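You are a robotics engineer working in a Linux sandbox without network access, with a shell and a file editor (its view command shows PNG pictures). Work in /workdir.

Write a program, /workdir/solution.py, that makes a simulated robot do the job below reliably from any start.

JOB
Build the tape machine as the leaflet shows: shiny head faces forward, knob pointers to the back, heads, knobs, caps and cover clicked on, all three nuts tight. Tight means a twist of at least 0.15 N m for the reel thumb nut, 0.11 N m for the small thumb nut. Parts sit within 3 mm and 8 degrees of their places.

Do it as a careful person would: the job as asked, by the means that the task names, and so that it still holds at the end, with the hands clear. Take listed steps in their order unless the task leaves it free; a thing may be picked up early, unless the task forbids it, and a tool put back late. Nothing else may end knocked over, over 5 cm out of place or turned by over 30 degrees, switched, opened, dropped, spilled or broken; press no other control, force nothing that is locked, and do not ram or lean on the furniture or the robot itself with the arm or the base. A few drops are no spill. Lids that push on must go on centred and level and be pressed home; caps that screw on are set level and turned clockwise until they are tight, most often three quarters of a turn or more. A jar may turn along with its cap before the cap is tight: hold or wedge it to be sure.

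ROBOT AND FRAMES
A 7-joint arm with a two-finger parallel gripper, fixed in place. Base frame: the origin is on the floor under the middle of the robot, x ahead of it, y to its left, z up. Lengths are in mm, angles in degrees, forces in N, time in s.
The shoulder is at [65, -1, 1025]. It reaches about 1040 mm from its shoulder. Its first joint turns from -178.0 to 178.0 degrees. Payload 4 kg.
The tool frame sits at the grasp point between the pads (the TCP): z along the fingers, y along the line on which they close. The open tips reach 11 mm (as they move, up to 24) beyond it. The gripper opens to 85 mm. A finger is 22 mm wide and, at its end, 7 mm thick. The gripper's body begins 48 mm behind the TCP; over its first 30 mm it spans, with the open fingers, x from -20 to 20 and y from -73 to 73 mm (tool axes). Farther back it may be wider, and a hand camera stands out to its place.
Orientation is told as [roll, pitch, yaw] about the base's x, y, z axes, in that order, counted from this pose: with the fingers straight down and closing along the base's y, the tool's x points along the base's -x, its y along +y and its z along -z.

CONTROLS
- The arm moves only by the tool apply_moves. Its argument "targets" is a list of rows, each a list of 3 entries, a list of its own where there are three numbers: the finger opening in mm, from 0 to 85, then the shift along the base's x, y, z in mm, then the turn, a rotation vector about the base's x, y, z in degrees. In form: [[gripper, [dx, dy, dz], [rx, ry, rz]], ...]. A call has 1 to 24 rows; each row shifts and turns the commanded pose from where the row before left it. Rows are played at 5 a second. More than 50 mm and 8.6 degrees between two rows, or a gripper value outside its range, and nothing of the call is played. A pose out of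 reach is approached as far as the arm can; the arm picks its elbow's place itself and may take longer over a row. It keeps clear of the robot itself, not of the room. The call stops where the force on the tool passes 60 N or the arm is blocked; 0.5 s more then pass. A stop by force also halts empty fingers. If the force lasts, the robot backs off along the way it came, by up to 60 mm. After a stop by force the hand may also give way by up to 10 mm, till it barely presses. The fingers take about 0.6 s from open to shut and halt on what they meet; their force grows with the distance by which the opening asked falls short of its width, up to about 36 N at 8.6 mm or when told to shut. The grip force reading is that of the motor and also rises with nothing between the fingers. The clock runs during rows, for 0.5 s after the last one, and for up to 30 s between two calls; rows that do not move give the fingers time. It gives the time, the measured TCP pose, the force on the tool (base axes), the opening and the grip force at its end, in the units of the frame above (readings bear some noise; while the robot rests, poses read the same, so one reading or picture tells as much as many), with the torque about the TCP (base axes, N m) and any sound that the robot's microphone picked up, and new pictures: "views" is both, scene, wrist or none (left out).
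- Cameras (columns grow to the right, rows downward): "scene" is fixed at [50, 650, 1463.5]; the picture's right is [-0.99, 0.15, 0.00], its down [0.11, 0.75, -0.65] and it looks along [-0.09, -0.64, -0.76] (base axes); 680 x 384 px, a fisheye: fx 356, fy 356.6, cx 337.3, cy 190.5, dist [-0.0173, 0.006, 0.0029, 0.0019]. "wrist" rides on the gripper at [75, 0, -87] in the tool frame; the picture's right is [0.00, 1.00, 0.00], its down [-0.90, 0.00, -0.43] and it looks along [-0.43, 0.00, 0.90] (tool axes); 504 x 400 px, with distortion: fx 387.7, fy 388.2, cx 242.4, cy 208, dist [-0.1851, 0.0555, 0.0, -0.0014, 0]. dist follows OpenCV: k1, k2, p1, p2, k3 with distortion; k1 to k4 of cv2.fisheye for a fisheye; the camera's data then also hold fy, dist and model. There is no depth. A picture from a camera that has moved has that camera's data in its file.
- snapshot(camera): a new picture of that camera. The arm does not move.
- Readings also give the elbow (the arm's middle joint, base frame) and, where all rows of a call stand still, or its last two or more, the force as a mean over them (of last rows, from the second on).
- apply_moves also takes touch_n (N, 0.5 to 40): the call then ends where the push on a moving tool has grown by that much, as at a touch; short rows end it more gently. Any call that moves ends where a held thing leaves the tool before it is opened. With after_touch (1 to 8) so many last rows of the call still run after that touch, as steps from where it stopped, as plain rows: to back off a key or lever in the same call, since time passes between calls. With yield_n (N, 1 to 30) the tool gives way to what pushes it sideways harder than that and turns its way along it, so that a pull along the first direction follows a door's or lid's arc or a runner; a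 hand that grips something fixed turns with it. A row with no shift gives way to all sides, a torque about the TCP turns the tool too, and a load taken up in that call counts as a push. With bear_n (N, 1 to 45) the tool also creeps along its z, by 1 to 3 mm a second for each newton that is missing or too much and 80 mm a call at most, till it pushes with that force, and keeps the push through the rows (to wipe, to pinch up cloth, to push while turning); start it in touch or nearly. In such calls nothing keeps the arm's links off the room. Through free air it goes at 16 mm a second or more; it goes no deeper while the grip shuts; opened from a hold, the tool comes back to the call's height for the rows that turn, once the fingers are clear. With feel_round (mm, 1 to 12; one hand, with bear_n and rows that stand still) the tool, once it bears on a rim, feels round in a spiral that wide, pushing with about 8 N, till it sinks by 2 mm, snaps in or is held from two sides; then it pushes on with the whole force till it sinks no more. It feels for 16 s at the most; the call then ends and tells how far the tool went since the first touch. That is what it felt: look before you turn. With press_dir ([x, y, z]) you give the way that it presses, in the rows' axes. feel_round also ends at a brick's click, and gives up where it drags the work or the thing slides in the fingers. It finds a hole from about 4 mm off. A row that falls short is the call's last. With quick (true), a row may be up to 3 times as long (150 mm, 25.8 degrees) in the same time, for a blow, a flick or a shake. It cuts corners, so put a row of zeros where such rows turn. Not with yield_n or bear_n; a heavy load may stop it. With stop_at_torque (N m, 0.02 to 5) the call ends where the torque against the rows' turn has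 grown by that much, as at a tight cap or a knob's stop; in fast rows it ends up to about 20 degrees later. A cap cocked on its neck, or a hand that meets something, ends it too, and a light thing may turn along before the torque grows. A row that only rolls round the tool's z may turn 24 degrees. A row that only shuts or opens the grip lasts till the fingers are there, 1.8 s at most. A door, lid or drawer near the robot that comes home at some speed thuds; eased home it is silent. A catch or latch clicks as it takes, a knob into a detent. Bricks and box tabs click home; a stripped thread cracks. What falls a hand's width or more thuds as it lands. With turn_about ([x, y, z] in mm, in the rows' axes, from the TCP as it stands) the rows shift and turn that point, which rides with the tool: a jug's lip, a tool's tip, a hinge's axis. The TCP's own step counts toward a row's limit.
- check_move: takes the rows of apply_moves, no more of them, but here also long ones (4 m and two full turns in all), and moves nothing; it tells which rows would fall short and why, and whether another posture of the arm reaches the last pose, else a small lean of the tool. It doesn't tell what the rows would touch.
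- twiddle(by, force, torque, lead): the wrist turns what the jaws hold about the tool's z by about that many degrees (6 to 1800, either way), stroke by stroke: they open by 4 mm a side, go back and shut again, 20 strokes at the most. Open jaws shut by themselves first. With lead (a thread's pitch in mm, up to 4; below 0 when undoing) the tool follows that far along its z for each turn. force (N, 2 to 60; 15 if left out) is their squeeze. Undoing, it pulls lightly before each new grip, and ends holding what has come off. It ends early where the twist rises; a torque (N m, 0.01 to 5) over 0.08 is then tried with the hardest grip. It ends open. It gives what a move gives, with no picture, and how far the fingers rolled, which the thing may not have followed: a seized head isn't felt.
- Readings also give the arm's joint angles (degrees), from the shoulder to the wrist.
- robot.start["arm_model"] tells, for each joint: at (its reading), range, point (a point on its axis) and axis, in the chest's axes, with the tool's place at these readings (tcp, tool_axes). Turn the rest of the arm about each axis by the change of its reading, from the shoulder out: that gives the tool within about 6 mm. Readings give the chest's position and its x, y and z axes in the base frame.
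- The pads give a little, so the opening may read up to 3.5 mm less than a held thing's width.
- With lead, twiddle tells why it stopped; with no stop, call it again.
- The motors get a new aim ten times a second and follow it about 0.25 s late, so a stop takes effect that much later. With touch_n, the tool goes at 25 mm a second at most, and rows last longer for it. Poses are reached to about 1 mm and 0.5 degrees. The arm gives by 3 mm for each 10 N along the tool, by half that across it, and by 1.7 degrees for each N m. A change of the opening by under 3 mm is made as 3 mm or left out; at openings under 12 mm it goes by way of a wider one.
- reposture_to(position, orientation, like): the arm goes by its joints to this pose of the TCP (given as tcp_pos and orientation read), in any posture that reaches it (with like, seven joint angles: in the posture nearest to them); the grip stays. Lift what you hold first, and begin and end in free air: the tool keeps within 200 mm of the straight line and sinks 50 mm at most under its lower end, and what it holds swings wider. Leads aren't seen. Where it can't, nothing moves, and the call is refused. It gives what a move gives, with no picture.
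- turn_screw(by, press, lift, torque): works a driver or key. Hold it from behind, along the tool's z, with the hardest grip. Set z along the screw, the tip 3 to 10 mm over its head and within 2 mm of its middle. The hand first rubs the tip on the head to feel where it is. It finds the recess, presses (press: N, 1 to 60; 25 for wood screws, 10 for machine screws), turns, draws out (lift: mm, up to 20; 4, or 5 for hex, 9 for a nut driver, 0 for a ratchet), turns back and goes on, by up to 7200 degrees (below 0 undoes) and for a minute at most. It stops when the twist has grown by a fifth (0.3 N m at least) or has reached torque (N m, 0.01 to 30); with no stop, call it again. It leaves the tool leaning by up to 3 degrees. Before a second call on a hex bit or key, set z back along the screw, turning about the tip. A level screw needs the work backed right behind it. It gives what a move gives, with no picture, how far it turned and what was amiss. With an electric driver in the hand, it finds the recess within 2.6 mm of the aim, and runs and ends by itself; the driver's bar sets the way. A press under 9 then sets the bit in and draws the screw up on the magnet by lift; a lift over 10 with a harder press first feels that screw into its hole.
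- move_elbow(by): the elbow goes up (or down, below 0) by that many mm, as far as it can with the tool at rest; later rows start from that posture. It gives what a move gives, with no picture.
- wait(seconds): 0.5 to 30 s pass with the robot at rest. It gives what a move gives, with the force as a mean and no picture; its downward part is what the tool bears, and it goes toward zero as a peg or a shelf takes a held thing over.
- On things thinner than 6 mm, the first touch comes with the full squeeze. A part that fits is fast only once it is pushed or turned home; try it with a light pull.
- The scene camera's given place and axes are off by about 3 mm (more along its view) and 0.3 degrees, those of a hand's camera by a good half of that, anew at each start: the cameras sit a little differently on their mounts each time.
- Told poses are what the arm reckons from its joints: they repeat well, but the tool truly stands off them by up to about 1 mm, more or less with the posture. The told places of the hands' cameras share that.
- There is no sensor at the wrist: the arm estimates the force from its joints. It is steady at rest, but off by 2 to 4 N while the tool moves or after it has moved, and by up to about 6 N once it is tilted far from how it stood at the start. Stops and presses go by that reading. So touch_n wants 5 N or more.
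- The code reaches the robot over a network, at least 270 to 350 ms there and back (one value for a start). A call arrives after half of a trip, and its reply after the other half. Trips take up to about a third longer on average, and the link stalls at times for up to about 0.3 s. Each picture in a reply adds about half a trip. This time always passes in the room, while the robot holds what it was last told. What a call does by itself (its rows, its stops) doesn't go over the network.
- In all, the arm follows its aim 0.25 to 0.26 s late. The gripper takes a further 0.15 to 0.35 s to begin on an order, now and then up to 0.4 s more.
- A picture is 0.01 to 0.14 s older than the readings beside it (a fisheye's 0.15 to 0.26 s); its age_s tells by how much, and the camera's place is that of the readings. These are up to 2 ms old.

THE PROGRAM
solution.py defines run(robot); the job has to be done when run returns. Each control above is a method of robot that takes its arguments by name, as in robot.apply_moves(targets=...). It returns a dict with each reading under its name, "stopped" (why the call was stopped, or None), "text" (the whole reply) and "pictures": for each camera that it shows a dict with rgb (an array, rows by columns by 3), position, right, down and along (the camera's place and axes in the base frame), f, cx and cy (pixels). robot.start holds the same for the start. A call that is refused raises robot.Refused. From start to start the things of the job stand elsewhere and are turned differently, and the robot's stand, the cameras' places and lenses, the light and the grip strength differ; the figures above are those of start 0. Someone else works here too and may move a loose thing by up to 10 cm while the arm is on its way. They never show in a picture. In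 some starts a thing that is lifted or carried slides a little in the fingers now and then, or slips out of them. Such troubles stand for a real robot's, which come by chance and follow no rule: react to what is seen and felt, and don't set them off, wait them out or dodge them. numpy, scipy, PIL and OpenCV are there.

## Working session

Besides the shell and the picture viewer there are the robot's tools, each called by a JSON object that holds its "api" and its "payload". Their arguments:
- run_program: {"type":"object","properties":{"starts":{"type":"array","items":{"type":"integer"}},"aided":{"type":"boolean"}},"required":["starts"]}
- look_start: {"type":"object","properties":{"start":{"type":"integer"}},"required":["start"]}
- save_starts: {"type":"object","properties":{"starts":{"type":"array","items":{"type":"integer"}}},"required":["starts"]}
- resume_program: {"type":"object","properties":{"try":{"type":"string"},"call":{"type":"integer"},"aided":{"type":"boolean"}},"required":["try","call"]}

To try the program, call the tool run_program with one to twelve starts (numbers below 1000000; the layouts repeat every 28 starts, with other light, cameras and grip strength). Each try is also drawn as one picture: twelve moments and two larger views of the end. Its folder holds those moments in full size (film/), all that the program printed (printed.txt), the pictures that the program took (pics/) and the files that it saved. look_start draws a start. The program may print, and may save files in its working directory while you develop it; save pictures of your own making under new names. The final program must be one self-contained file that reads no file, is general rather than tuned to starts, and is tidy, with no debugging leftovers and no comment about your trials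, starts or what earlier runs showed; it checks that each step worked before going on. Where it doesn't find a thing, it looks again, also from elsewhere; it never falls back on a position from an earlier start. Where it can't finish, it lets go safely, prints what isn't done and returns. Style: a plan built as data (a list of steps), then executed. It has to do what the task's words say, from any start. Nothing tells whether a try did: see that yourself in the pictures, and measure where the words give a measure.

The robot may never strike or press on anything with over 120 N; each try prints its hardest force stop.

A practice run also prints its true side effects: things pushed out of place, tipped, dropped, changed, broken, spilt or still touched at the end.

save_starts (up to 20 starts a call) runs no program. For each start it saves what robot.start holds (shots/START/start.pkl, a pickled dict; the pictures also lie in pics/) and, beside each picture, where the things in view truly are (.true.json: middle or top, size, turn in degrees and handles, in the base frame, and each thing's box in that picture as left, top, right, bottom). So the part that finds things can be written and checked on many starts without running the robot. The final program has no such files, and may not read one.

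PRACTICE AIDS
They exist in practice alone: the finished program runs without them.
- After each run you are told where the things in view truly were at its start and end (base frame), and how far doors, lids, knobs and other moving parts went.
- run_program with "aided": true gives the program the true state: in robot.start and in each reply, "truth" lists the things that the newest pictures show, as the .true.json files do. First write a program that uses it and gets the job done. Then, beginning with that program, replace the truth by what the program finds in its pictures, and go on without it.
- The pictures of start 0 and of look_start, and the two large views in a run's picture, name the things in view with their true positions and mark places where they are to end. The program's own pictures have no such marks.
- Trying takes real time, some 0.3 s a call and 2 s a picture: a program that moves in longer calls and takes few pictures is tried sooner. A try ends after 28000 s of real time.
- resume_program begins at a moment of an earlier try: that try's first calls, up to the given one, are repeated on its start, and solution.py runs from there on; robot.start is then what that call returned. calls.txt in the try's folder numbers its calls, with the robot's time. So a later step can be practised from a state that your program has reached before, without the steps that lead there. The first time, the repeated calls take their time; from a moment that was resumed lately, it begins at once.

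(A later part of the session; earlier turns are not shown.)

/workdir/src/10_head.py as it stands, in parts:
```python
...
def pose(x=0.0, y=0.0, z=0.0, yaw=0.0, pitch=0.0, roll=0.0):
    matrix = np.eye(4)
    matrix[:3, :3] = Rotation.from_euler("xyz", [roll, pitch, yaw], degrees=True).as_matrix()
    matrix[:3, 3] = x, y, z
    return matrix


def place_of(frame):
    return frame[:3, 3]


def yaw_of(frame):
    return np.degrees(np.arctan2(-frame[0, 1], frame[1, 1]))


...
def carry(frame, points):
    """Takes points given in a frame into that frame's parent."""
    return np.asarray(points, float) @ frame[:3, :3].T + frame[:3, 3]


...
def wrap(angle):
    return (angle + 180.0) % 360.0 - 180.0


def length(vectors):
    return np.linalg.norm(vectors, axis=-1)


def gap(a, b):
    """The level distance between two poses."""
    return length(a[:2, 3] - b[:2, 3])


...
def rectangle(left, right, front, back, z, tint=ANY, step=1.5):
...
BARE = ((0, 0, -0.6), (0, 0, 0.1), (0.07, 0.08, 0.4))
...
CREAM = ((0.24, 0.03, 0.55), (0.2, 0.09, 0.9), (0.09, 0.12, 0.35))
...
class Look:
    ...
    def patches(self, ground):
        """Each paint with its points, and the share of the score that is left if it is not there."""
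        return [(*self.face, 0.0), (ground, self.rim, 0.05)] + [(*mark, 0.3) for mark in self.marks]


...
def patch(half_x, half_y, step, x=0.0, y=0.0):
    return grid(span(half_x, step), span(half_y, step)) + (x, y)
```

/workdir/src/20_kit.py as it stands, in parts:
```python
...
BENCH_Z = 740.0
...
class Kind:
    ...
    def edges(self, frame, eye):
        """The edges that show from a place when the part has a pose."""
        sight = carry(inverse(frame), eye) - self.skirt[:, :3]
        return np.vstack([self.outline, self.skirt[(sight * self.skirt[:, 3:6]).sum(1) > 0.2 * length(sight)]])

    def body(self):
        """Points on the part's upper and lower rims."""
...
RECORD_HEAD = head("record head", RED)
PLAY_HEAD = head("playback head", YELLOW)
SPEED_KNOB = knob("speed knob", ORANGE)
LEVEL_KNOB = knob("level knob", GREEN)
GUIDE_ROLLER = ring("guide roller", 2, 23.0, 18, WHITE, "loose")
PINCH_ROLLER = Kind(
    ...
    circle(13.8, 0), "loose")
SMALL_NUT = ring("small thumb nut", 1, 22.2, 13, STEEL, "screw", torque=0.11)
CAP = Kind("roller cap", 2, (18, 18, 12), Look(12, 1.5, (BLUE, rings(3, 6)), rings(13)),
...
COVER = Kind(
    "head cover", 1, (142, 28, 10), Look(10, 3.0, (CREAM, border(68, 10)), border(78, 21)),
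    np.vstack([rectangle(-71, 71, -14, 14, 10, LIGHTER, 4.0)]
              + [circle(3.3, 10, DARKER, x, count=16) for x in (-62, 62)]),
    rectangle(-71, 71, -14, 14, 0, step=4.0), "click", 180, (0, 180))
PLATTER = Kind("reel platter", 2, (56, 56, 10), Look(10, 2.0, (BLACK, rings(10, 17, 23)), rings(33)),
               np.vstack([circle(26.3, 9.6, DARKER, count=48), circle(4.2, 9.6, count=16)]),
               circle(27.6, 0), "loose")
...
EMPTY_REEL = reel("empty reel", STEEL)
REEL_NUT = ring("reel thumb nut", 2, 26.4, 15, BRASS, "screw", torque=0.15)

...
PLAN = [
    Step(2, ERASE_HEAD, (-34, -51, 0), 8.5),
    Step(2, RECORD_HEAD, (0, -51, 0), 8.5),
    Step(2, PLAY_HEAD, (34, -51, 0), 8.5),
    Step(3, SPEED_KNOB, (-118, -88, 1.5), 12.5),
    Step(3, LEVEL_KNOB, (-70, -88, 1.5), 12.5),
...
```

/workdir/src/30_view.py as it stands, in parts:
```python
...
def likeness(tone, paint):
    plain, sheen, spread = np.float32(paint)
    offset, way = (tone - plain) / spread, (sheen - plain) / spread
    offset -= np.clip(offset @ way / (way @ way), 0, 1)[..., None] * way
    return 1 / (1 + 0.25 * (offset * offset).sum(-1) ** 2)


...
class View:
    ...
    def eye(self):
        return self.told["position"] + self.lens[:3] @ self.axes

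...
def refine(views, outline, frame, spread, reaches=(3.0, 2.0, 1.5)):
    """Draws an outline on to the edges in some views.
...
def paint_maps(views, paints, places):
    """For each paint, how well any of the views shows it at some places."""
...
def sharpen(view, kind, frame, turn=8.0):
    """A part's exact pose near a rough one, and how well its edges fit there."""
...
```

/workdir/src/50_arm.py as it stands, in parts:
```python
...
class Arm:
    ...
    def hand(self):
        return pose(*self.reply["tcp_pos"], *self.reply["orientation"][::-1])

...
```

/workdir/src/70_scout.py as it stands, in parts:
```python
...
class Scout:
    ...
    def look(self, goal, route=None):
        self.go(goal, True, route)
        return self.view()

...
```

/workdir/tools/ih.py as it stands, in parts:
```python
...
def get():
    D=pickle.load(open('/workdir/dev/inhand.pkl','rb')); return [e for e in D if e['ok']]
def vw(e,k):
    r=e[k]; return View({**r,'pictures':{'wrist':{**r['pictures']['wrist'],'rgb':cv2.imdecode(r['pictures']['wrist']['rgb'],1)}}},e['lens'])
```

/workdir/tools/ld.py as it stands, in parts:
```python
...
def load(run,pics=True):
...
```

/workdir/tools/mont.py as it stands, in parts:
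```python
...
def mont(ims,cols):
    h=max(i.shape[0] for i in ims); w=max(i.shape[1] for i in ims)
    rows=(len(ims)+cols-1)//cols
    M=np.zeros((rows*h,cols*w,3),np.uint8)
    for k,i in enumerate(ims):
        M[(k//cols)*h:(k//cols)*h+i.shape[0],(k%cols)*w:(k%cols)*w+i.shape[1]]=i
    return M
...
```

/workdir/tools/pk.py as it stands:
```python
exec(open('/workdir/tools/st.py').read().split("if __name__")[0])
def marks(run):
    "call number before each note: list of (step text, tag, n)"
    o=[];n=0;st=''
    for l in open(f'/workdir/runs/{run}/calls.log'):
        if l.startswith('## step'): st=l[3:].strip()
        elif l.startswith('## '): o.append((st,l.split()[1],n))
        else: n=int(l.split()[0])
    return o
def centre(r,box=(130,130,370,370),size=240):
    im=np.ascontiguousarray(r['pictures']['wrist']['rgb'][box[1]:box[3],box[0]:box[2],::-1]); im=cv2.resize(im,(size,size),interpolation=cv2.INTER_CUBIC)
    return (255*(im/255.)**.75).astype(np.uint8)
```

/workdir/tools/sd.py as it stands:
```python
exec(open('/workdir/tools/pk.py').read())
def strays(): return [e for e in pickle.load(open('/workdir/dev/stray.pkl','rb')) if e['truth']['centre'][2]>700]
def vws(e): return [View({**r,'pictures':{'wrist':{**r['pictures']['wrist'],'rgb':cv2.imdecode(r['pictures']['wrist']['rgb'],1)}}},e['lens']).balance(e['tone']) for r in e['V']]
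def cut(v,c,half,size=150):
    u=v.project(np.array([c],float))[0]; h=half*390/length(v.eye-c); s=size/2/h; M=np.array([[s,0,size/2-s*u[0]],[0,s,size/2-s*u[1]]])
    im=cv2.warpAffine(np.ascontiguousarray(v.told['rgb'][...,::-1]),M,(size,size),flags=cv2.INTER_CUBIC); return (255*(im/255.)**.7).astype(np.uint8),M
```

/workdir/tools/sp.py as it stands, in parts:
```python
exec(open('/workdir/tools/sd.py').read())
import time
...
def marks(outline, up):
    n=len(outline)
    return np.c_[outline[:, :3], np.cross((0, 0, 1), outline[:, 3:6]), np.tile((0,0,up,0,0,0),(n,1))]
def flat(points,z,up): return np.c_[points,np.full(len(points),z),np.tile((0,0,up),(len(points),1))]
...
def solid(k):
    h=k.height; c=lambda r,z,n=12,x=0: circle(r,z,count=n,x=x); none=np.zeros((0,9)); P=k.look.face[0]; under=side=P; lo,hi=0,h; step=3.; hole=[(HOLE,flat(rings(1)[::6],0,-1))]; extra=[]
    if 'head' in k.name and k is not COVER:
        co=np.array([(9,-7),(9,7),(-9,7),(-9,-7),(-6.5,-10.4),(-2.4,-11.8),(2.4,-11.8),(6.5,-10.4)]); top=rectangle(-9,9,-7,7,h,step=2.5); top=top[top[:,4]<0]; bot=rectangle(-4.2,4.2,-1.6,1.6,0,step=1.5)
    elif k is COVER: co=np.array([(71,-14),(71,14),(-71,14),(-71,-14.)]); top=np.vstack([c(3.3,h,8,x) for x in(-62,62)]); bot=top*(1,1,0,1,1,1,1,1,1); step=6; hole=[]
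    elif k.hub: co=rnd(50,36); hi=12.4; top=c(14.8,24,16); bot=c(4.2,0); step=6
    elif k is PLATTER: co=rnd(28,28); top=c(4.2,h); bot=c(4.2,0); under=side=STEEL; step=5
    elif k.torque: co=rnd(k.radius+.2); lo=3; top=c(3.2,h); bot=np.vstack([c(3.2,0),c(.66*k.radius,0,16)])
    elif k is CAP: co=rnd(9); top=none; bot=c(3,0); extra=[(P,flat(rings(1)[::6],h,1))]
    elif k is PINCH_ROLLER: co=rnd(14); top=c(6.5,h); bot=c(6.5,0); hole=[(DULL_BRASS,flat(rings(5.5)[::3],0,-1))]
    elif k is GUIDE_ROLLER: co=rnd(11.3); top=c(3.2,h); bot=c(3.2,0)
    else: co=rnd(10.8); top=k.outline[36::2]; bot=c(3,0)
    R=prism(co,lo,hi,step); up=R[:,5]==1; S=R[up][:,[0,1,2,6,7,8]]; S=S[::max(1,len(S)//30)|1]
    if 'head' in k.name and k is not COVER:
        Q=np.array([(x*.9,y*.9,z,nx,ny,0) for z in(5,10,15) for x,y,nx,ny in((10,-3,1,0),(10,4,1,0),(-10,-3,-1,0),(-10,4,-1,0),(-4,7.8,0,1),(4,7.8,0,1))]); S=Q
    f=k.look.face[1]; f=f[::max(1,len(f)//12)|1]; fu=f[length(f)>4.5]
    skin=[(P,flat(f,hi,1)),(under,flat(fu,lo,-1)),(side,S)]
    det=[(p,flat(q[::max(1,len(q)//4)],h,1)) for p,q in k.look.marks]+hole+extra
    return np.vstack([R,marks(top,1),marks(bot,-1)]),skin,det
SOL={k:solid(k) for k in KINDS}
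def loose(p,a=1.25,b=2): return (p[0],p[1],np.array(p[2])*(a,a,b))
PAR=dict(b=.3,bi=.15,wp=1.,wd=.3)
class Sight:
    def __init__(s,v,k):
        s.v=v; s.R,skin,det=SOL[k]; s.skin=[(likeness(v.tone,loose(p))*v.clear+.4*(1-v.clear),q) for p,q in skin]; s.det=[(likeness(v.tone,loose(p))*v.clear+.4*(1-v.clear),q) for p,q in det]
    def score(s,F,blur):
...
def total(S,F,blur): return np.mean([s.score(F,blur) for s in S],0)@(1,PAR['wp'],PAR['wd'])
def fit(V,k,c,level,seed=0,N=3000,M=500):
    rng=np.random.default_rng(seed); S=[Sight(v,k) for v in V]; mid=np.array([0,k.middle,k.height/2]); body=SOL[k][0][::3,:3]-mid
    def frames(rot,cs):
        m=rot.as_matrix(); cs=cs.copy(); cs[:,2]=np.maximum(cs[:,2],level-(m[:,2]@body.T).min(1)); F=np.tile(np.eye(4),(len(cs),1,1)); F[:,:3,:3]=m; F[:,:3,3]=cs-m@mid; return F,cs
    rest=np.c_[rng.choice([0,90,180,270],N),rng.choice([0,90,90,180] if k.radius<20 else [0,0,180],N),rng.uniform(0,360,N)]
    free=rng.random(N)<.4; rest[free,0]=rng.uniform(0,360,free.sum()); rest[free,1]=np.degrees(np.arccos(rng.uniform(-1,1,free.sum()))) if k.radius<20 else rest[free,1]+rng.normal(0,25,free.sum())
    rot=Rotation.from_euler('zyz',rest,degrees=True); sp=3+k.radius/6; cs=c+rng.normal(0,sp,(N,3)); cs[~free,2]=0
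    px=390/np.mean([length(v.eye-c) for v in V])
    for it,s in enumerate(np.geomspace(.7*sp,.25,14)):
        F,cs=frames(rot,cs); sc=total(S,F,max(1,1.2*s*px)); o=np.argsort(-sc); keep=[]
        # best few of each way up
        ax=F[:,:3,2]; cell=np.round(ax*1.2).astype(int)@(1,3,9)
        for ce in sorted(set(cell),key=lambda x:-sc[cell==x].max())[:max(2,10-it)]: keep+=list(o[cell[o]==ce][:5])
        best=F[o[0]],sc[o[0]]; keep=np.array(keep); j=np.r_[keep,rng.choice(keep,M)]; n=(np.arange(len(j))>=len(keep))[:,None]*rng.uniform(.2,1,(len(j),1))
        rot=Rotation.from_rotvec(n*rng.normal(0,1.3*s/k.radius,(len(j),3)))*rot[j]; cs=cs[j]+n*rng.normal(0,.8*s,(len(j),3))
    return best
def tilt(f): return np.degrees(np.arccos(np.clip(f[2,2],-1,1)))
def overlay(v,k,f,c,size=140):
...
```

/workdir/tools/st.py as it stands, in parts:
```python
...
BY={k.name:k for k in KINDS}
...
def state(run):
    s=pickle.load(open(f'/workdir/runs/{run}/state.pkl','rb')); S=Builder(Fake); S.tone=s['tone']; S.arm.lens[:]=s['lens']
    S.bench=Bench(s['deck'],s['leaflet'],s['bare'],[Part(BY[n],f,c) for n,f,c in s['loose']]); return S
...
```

View /workdir/v/a.png

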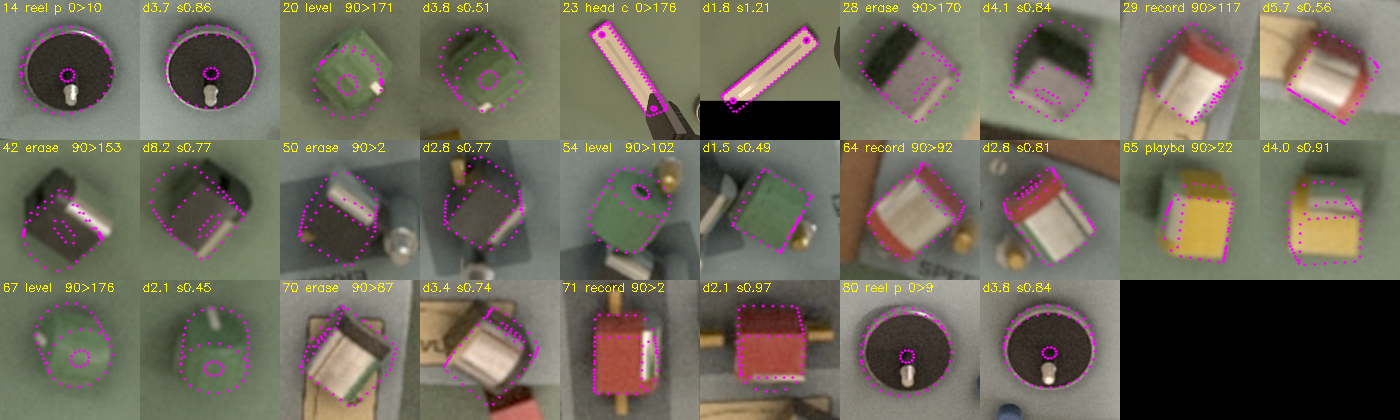

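```bash
cd /workdir; cat > /tmp/a.py <<'E'
exec(open('/workdir/tools/sd.py').read())
exec(open('/workdir/tools/ih.py').read().split('\n',1)[1])
D=get(); ims=[]; seen=set()
for e in D:
    k=BY[e['kind']]
    if k in(RECORD_HEAD,PLAY_HEAD):
        v=vw(e,'low'); c=carry(v.hand,e['held']+(0,0,10))
        f,s=sharpen(v,k,pose(*c[:2],BENCH_Z),180); q=round(wrap(yaw_of(f)-yaw_of(v.hand))/90)%4
        if (k.name,q) in seen: continue
        seen.add((k.name,q)); ims.append(cut(v,c,22,230)[0])
for name in('reel thumb nut','small thumb nut','speed knob','reel platter'):
    e=[e for e in D if e['kind']==name][1]; v=vw(e,'low'); ims.append(cut(v,carry(v.hand,e['held']+(0,0,8)),BY[name].radius+9,230)[0])
S=strays()
for j in (64,29,43,19,63,42):
    for v in vws(S[j])[:2]: ims.append(cut(v,np.array(S[j]['truth']['centre']),20,230)[0])
cv2.imwrite('/workdir/v/a.png',mont(ims,6))
E
python3 /tmp/a.py
```

```text
(no output)
```

View /workdir/v/a.png

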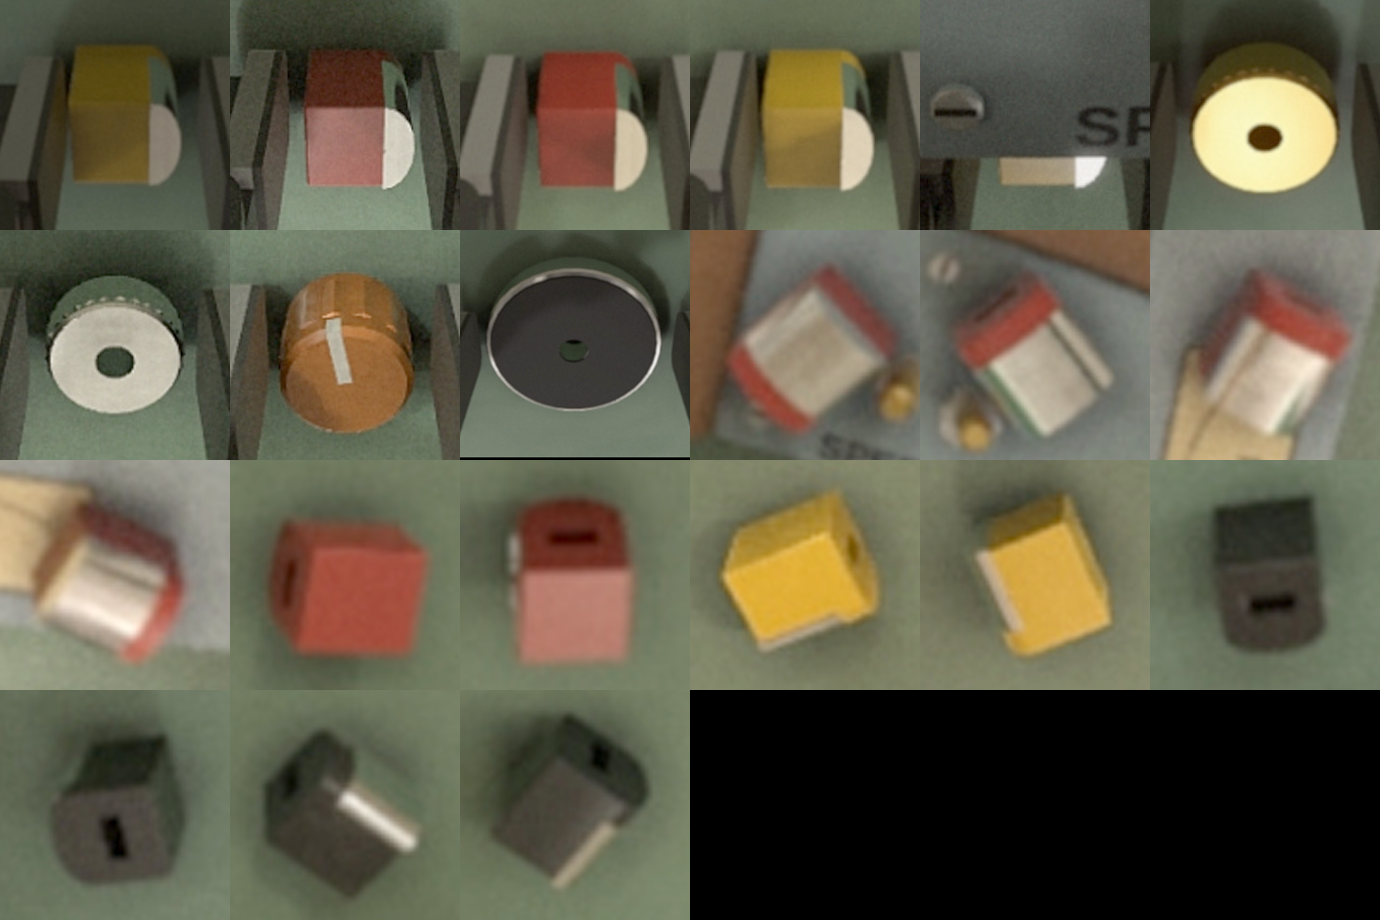

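```bash
cd /workdir; python3 - <<'E'
s=open('tools/sp.py').read()
s=s.replace("""    return np.vstack([R,marks(top,1),marks(bot,-1)]),skin,det""","""    if 'head' in k.name and k is not COVER:
        R=np.vstack([R,[(x*9,-7,z,0,0,1,x,0,0,0,0,0) for x in(-1,1) for z in(6,9,12,15,18)],[(x,y,4,1,0,0,0,-1,0,0,0,0) for x,y in((-5,-11),(-2,-11.8),(2,-11.8),(5,-11))]])
        det+=[(('not',P),np.array([(x,y,z,x/10,-.85,0) for z in(8,12,16) for x,y in((-6,-10.5),(0,-12),(6,-10.5))]))]
    if k is COVER: det+=[(CREAM,flat(patch(48,0,8),0,-1))]; top=np.vstack([top,rectangle(-52,52,-3,3,h,step=6)])
    if k is PLATTER: top=np.vstack([top,c(26.2,h,28)])
    return np.vstack([R,marks(top,1),marks(bot,-1)]),skin,det""")
s=s.replace("s.det=[(likeness(v.tone,loose(p))*v.clear","s.det=[((1-likeness(v.tone,loose(p[1])) if p[0]=='not' else likeness(v.tone,loose(p)))*v.clear")
i=s.index("def fit("); j=s.index("def tilt")
s=s[:i]+'''CUBE=Rotation.create_group('O')
def fit(V,k,c,level,seed=0,N=3000,M=400):
    rng=np.random.default_rng(seed); S=[Sight(v,k) for v in V]; mid=np.array([0,k.middle,k.height/2]); body=SOL[k][0][::3,:3]-mid
    def frames(rot,cs):
        m=rot.as_matrix(); cs=cs.copy(); low=level-(m[:,2]@body.T).min(1); cs[:,2]=np.maximum(cs[:,2],low); F=np.tile(np.eye(4),(len(cs),1,1)); F[:,:3,:3]=m; F[:,:3,3]=cs-m@mid; return F,cs,cs[:,2]-low
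    px=390/np.mean([length(v.eye-c) for v in V])
    def climb(rot,cs,s0,n):
        # each of some starts climbs on its own
        for s in np.geomspace(s0,.2,n):
            G=len(cs); m=max(16,int(PAR['M'])//G); j=np.repeat(np.arange(G),m); a=(np.arange(len(j))%m>0)[:,None]*rng.uniform(.2,1,(len(j),1))
            w=rng.normal(0,1.3*s/k.radius,(len(j),3))*np.where(rng.random((len(j),1))<.3,(0,0,1),1)
            r=Rotation.from_rotvec(a*w)*rot[j]; F,q,air=frames(r,cs[j]+a*rng.normal(0,.8*s,(len(j),3)))
            sc=total(S,F,max(1,PAR['bl']*s*px))-PAR['air']*np.minimum(air,3)/3; b=sc.reshape(G,m).argmax(1)+m*np.arange(G); b=b[np.argsort(-sc[b])][:max(3,int(G*PAR['cut']))]
            rot,cs=r[b],q[b]
        return rot,cs,F[b[0]],sc[b[0]]
    rest=np.c_[rng.choice([0,90,180,270],N),rng.choice([0,90,90,180] if k.radius<20 else [0,0,180],N),rng.uniform(0,360,N)]
    free=rng.random(N)<.4; rest[free,0]=rng.uniform(0,360,free.sum()); rest[free,1]=np.degrees(np.arccos(rng.uniform(-1,1,free.sum()))) if k.radius<20 else rest[free,1]+rng.normal(0,25,free.sum())
    rot=Rotation.from_euler('zyz',rest,degrees=True); sp=3+k.radius/6; cs=c+rng.normal(0,sp,(N,3)); cs[~free,2]=0
    F,cs,_=frames(rot,cs); o=np.argsort(-total(S,F,.8*sp*px))[:60]
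    rot,cs,f,sc=climb(rot[o],cs[o],.6*sp,14)
    for _ in range(2):
        turns=Rotation.concatenate([rot[0]*CUBE,rot[1]*CUBE]); r2,c2,f2,s2=climb(turns,np.repeat(cs[:2],24,0),1.5,12)
        if s2>sc: rot,cs,f,sc=r2,c2,f2,s2
    return f,sc
'''+s[j:]
s=s.replace("PAR=dict(b=.3,bi=.15,wp=1.,wd=.3)","PAR=dict(b=.3,bi=.15,wp=1.,wd=.3,M=800,bl=1.2,air=.05,cut=.8)")
open('tools/sp.py','w').write(s)
E
time python3 tools/sp.py
```

```text
86 bad 9 [20, 23, 28, 29, 37, 40, 42, 50, 70] d 1.16 dt 2.3 score [0.47 0.69 1.05 1.36] cpu 2.5
real	1m53.775s
user	3m42.300s
sys	0m1.884s
```

View /workdir/v/a.png

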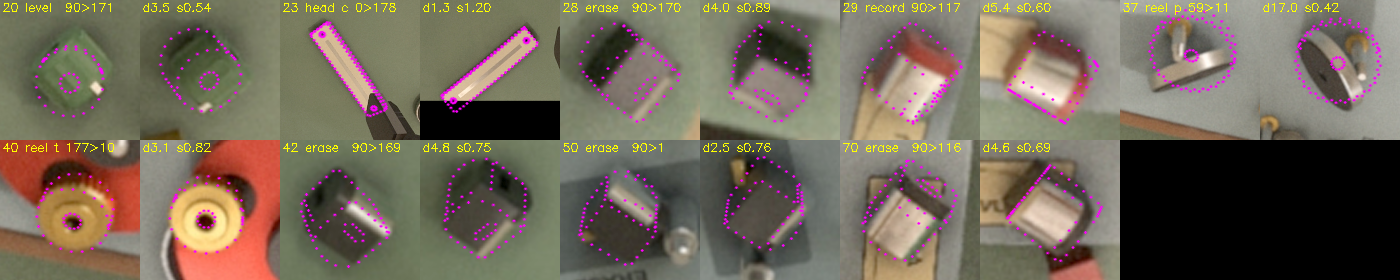

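```bash
cd /workdir
cat > /tmp/a.py <<'E'
exec(open('/workdir/tools/pk.py').read())
from collections import defaultdict
import re
H=[]
for run in sorted(glob.glob('runs/01[78]_*')):
    run=run[5:]; R=load(run); s=pickle.load(open(f'runs/{run}/state.pkl','rb')); n=0
    pack=lambda r:{**{a:r[a] for a in('tcp_pos','orientation','gripper_width')},'pictures':{'wrist':{**r['pictures']['wrist'],'rgb':cv2.imencode('.png',r['pictures']['wrist']['rgb'])[1]}}}
    for l in open(f'/workdir/runs/{run}/calls.log'):
        if l.startswith('## step'): kind=[s_.kind for s_ in PLAN if str(s_)==l[3:].strip()][0]
        elif l.startswith('## low'):
            hv=[x[3] for x in R[:n-1] if x[3]['pictures']][-1]; t=[t for t in hv['truth'] if t['name']==kind.name and t['centre'][2]<760 and t.get('tilt',0)<3]
            t=[x for x in t if length(np.array(x['centre'][:2])-R[n][3]['tcp_pos'][:2])<45]
            if t: H.append(dict(run=run,n=n,kind=kind.name,truth=t[0],V=[pack(hv),pack(R[n][3])],lens=s['lens'],tone=s['tone'],deck=s['deck']))
        elif l[0]!='#': n=int(l.split()[0])
pickle.dump(H,open('dev/hover.pkl','wb')); print(len(H))
E
python3 /tmp/a.py; cat > /tmp/b.py <<'E'
exec(open('/workdir/tools/sd.py').read())
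from collections import defaultdict
H=pickle.load(open('dev/hover.pkl','rb')); O=defaultdict(list)
for e in H:
    k=BY[e['kind']]; hv,lo=vws(e); f0=pose(*e['truth']['centre'][:2],BENCH_Z,e['truth']['yaw'])@pose(y=-k.middle)
    f,s=sharpen(hv,k,f0); P=[paint_maps([hv],[p],carry(f,np.c_[q,np.full(len(q),k.look.height)])).mean() for p,q,_ in k.look.patches(BARE)]
    o=k.edges(f,lo.eye); g=refine([lo],o,f,(2,2,0,5*bool(k.symmetry)),(5,3,2,1.5)); sl=lo.score(o,g); dz=[np.nan]*2
    if k in(GUIDE_ROLLER,SMALL_NUT) and lo.hand[2,2]>.999:
        dz=[]
        for kk in(GUIDE_ROLLER,SMALL_NUT):
            a,_=sharpen(hv,kk,f0); b,_=sharpen(lo,kk,a); sl_=lambda v:(v.eye-place_of(a))[:2]/(v.eye[2]-BENCH_Z-kk.height); d=sl_(hv)-sl_(lo); dz.append(kk.height+(place_of(b)-place_of(a))[:2]@d/(d@d))
    O[k.name].append([s,P[0],P[1],P[2] if len(P)>2 else 1,sl,gap(f,g),*dz])
print('edges face ground mark lowscore gap h_as_roller h_as_nut')
for n,o in O.items():
    o=np.array(o); print(n[:12].ljust(12),len(o),np.nanmin(o,0)[:5],np.nanmedian(o,0)[:6],o[:,5].max().round(1))
for n in('guide roller','small thumb nut'): print(np.sort(np.array(O[n])[:,6:],0).T.round(1))
E
python3 /tmp/b.py 2>&1 | grep -v -i warn
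```

```text
363
  o=np.array(o); print(n[:12].ljust(12),len(o),np.nanmin(o,0)[:5],np.nanmedian(o,0)[:6],o[:,5].max().round(1))
edges face ground mark lowscore gap h_as_roller h_as_nut
erase head   29 [0.52 0.32 0.76 0.26 0.47] [0.66 0.95 0.9  0.98 0.63 0.26] 0.9
record head  28 [0.56 0.41 0.65 0.27 0.04] [0.71 1.   0.85 1.   0.62 0.36] 1.4
speed knob   22 [0.54 0.6  0.44 0.94 0.15] [0.59 0.92 0.74 1.   0.55 0.25] 1.5
level knob   21 [0.47 0.2  0.7  0.85 0.36] [0.53 0.88 0.8  0.99 0.52 0.34] 1.1
guide roller 43 [0.69 0.9  0.43 0.96 0.45] [0.77 1.   0.77 1.   0.62 0.28] 0.7
rubber pinch 23 [0.6  0.98 0.73 0.04 0.05] [0.75 0.99 0.81 0.91 0.72 0.25] 0.5
roller cap   38 [0.38 0.52 0.75 1.   0.05] [0.54 0.99 0.84 1.   0.52 0.38] 1.8
reel platter 42 [0.69 0.92 0.84 1.   0.55] [0.74 0.99 0.97 1.   0.73 0.27] 0.7
full reel    26 [0.66 0.61 0.65 0.15 0.59] [0.71 0.9  0.98 0.52 0.65 0.5 ] 1.2
empty reel   20 [0.69 0.57 0.74 0.1  0.65] [0.78 0.88 1.   0.34 0.69 0.44] 1.0
reel thumb n 42 [0.64 0.41 0.56 0.78 0.67] [0.79 0.99 0.81 0.91 0.78 0.27] 0.7
playback hea 21 [0.65 0.66 0.59 0.11 0.5 ] [0.74 1.   0.84 0.97 0.67 0.25] 0.5
small thumb  5 [0.57 0.73 0.95 0.72 0.63] [0.8  0.92 0.98 0.89 0.84 0.34] 0.5
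head cover   3 [0.84 0.98 0.88 1.   0.8 ] [0.86 0.99 0.99 1.   0.81 0.62] 0.8
[[16.2 16.4 16.4 16.7 16.8 17.  17.  17.3 17.3 17.4 17.4 17.4 17.4 17.5 17.6 17.6 17.6 17.7 17.7 17.7 17.7 17.8 17.9 17.9 17.9 18.  18.  18.  18.1 18.1 18.1 18.2 18.4 18.4 18.5 18.5 18.6 19.4 19.5
   nan  nan  nan  nan]
 [10.1 10.7 11.7 12.2 12.2 12.3 13.6 14.1 14.2 14.3 14.4 14.5 14.8 14.8 15.2 15.2 15.4 15.6 15.6 16.5 16.5 16.6 16.6 16.6 16.8 16.9 18.8 19.1 19.3 19.3 19.4 19.4 19.6 20.7 20.9 21.1 22.5 23.8 24.4
   nan  nan  nan  nan]]
[[ 9.3 11.5 12.3 14.8  nan]
 [11.4 12.7 13.3 14.6  nan]]
```

```bash
cd /workdir; sed -i "s/            if t: H.append/            if not t and kind in(SMALL_NUT,COVER) and float(l.split()[-1])>.4:\n                v=View(R[n][3],s['lens']); f,_=sharpen(v,kind,pose(*v.hand[:2,3],BENCH_Z,yaw_of(v.hand))); t=[dict(centre=list(place_of(f)),yaw=yaw_of(f))] if v.hand[2,2]>.999 else []\n            if t: H.append/" /tmp/a.py; python3 /tmp/a.py; cat > /tmp/b.py <<'E'
exec(open('/workdir/tools/sd.py').read())
H=pickle.load(open('dev/hover.pkl','rb')); O={GUIDE_ROLLER:[],SMALL_NUT:[]}; ims=[]
for e in H:
    k=BY[e['kind']]; hv,lo=vws(e); f0=pose(*e['truth']['centre'][:2],BENCH_Z,e['truth']['yaw'])@pose(y=-k.middle)
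    f,s=sharpen(hv,k,f0); o=k.edges(f,lo.eye); g=refine([lo],o,f,(2,2,0,5*bool(k.symmetry)),(5,3,2,1.5)); sl=lo.score(o,g)
    if sl<.4 or s<.45: ims+=[cut(v,place_of(f)+(0,0,9),35,170)[0] for v in(hv,lo)]; cv2.putText(ims[-2],f'{k.name[:6]} {s:.2f} {sl:.2f}',(2,11),0,.4,(0,255,255),1)
    if k in O:
        q=[]
        for kk in O:
            a,_=sharpen(hv,kk,f0); a=refine([hv,lo],kk.outline,a,(2,2,0),(5,3,2,1.5)); q.append(np.mean([v.score(kk.edges(a,v.eye),a) for v in(hv,lo)]))
        O[k].append(q[0]-q[1])
for k in O: print(k.name,np.sort(O[k]))
cv2.imwrite('/workdir/v/a.png',mont(ims,8))
E
python3 /tmp/b.py
```

```text
390
guide roller [0.11 0.13 0.13 0.15 0.16 0.16 0.17 0.17 0.17 0.18 0.18 0.18 0.19 0.19 0.19 0.19 0.2  0.2  0.2  0.21 0.21 0.22 0.22 0.22 0.22 0.22 0.23 0.24 0.24 0.25 0.25 0.25 0.26 0.26 0.26 0.26 0.27 0.28 0.29
 0.3  0.3  0.3  0.31]
small thumb nut [-0.34 -0.32 -0.32 -0.3  -0.3  -0.3  -0.29 -0.28 -0.28 -0.24 -0.22 -0.2  -0.18 -0.14 -0.03]
```

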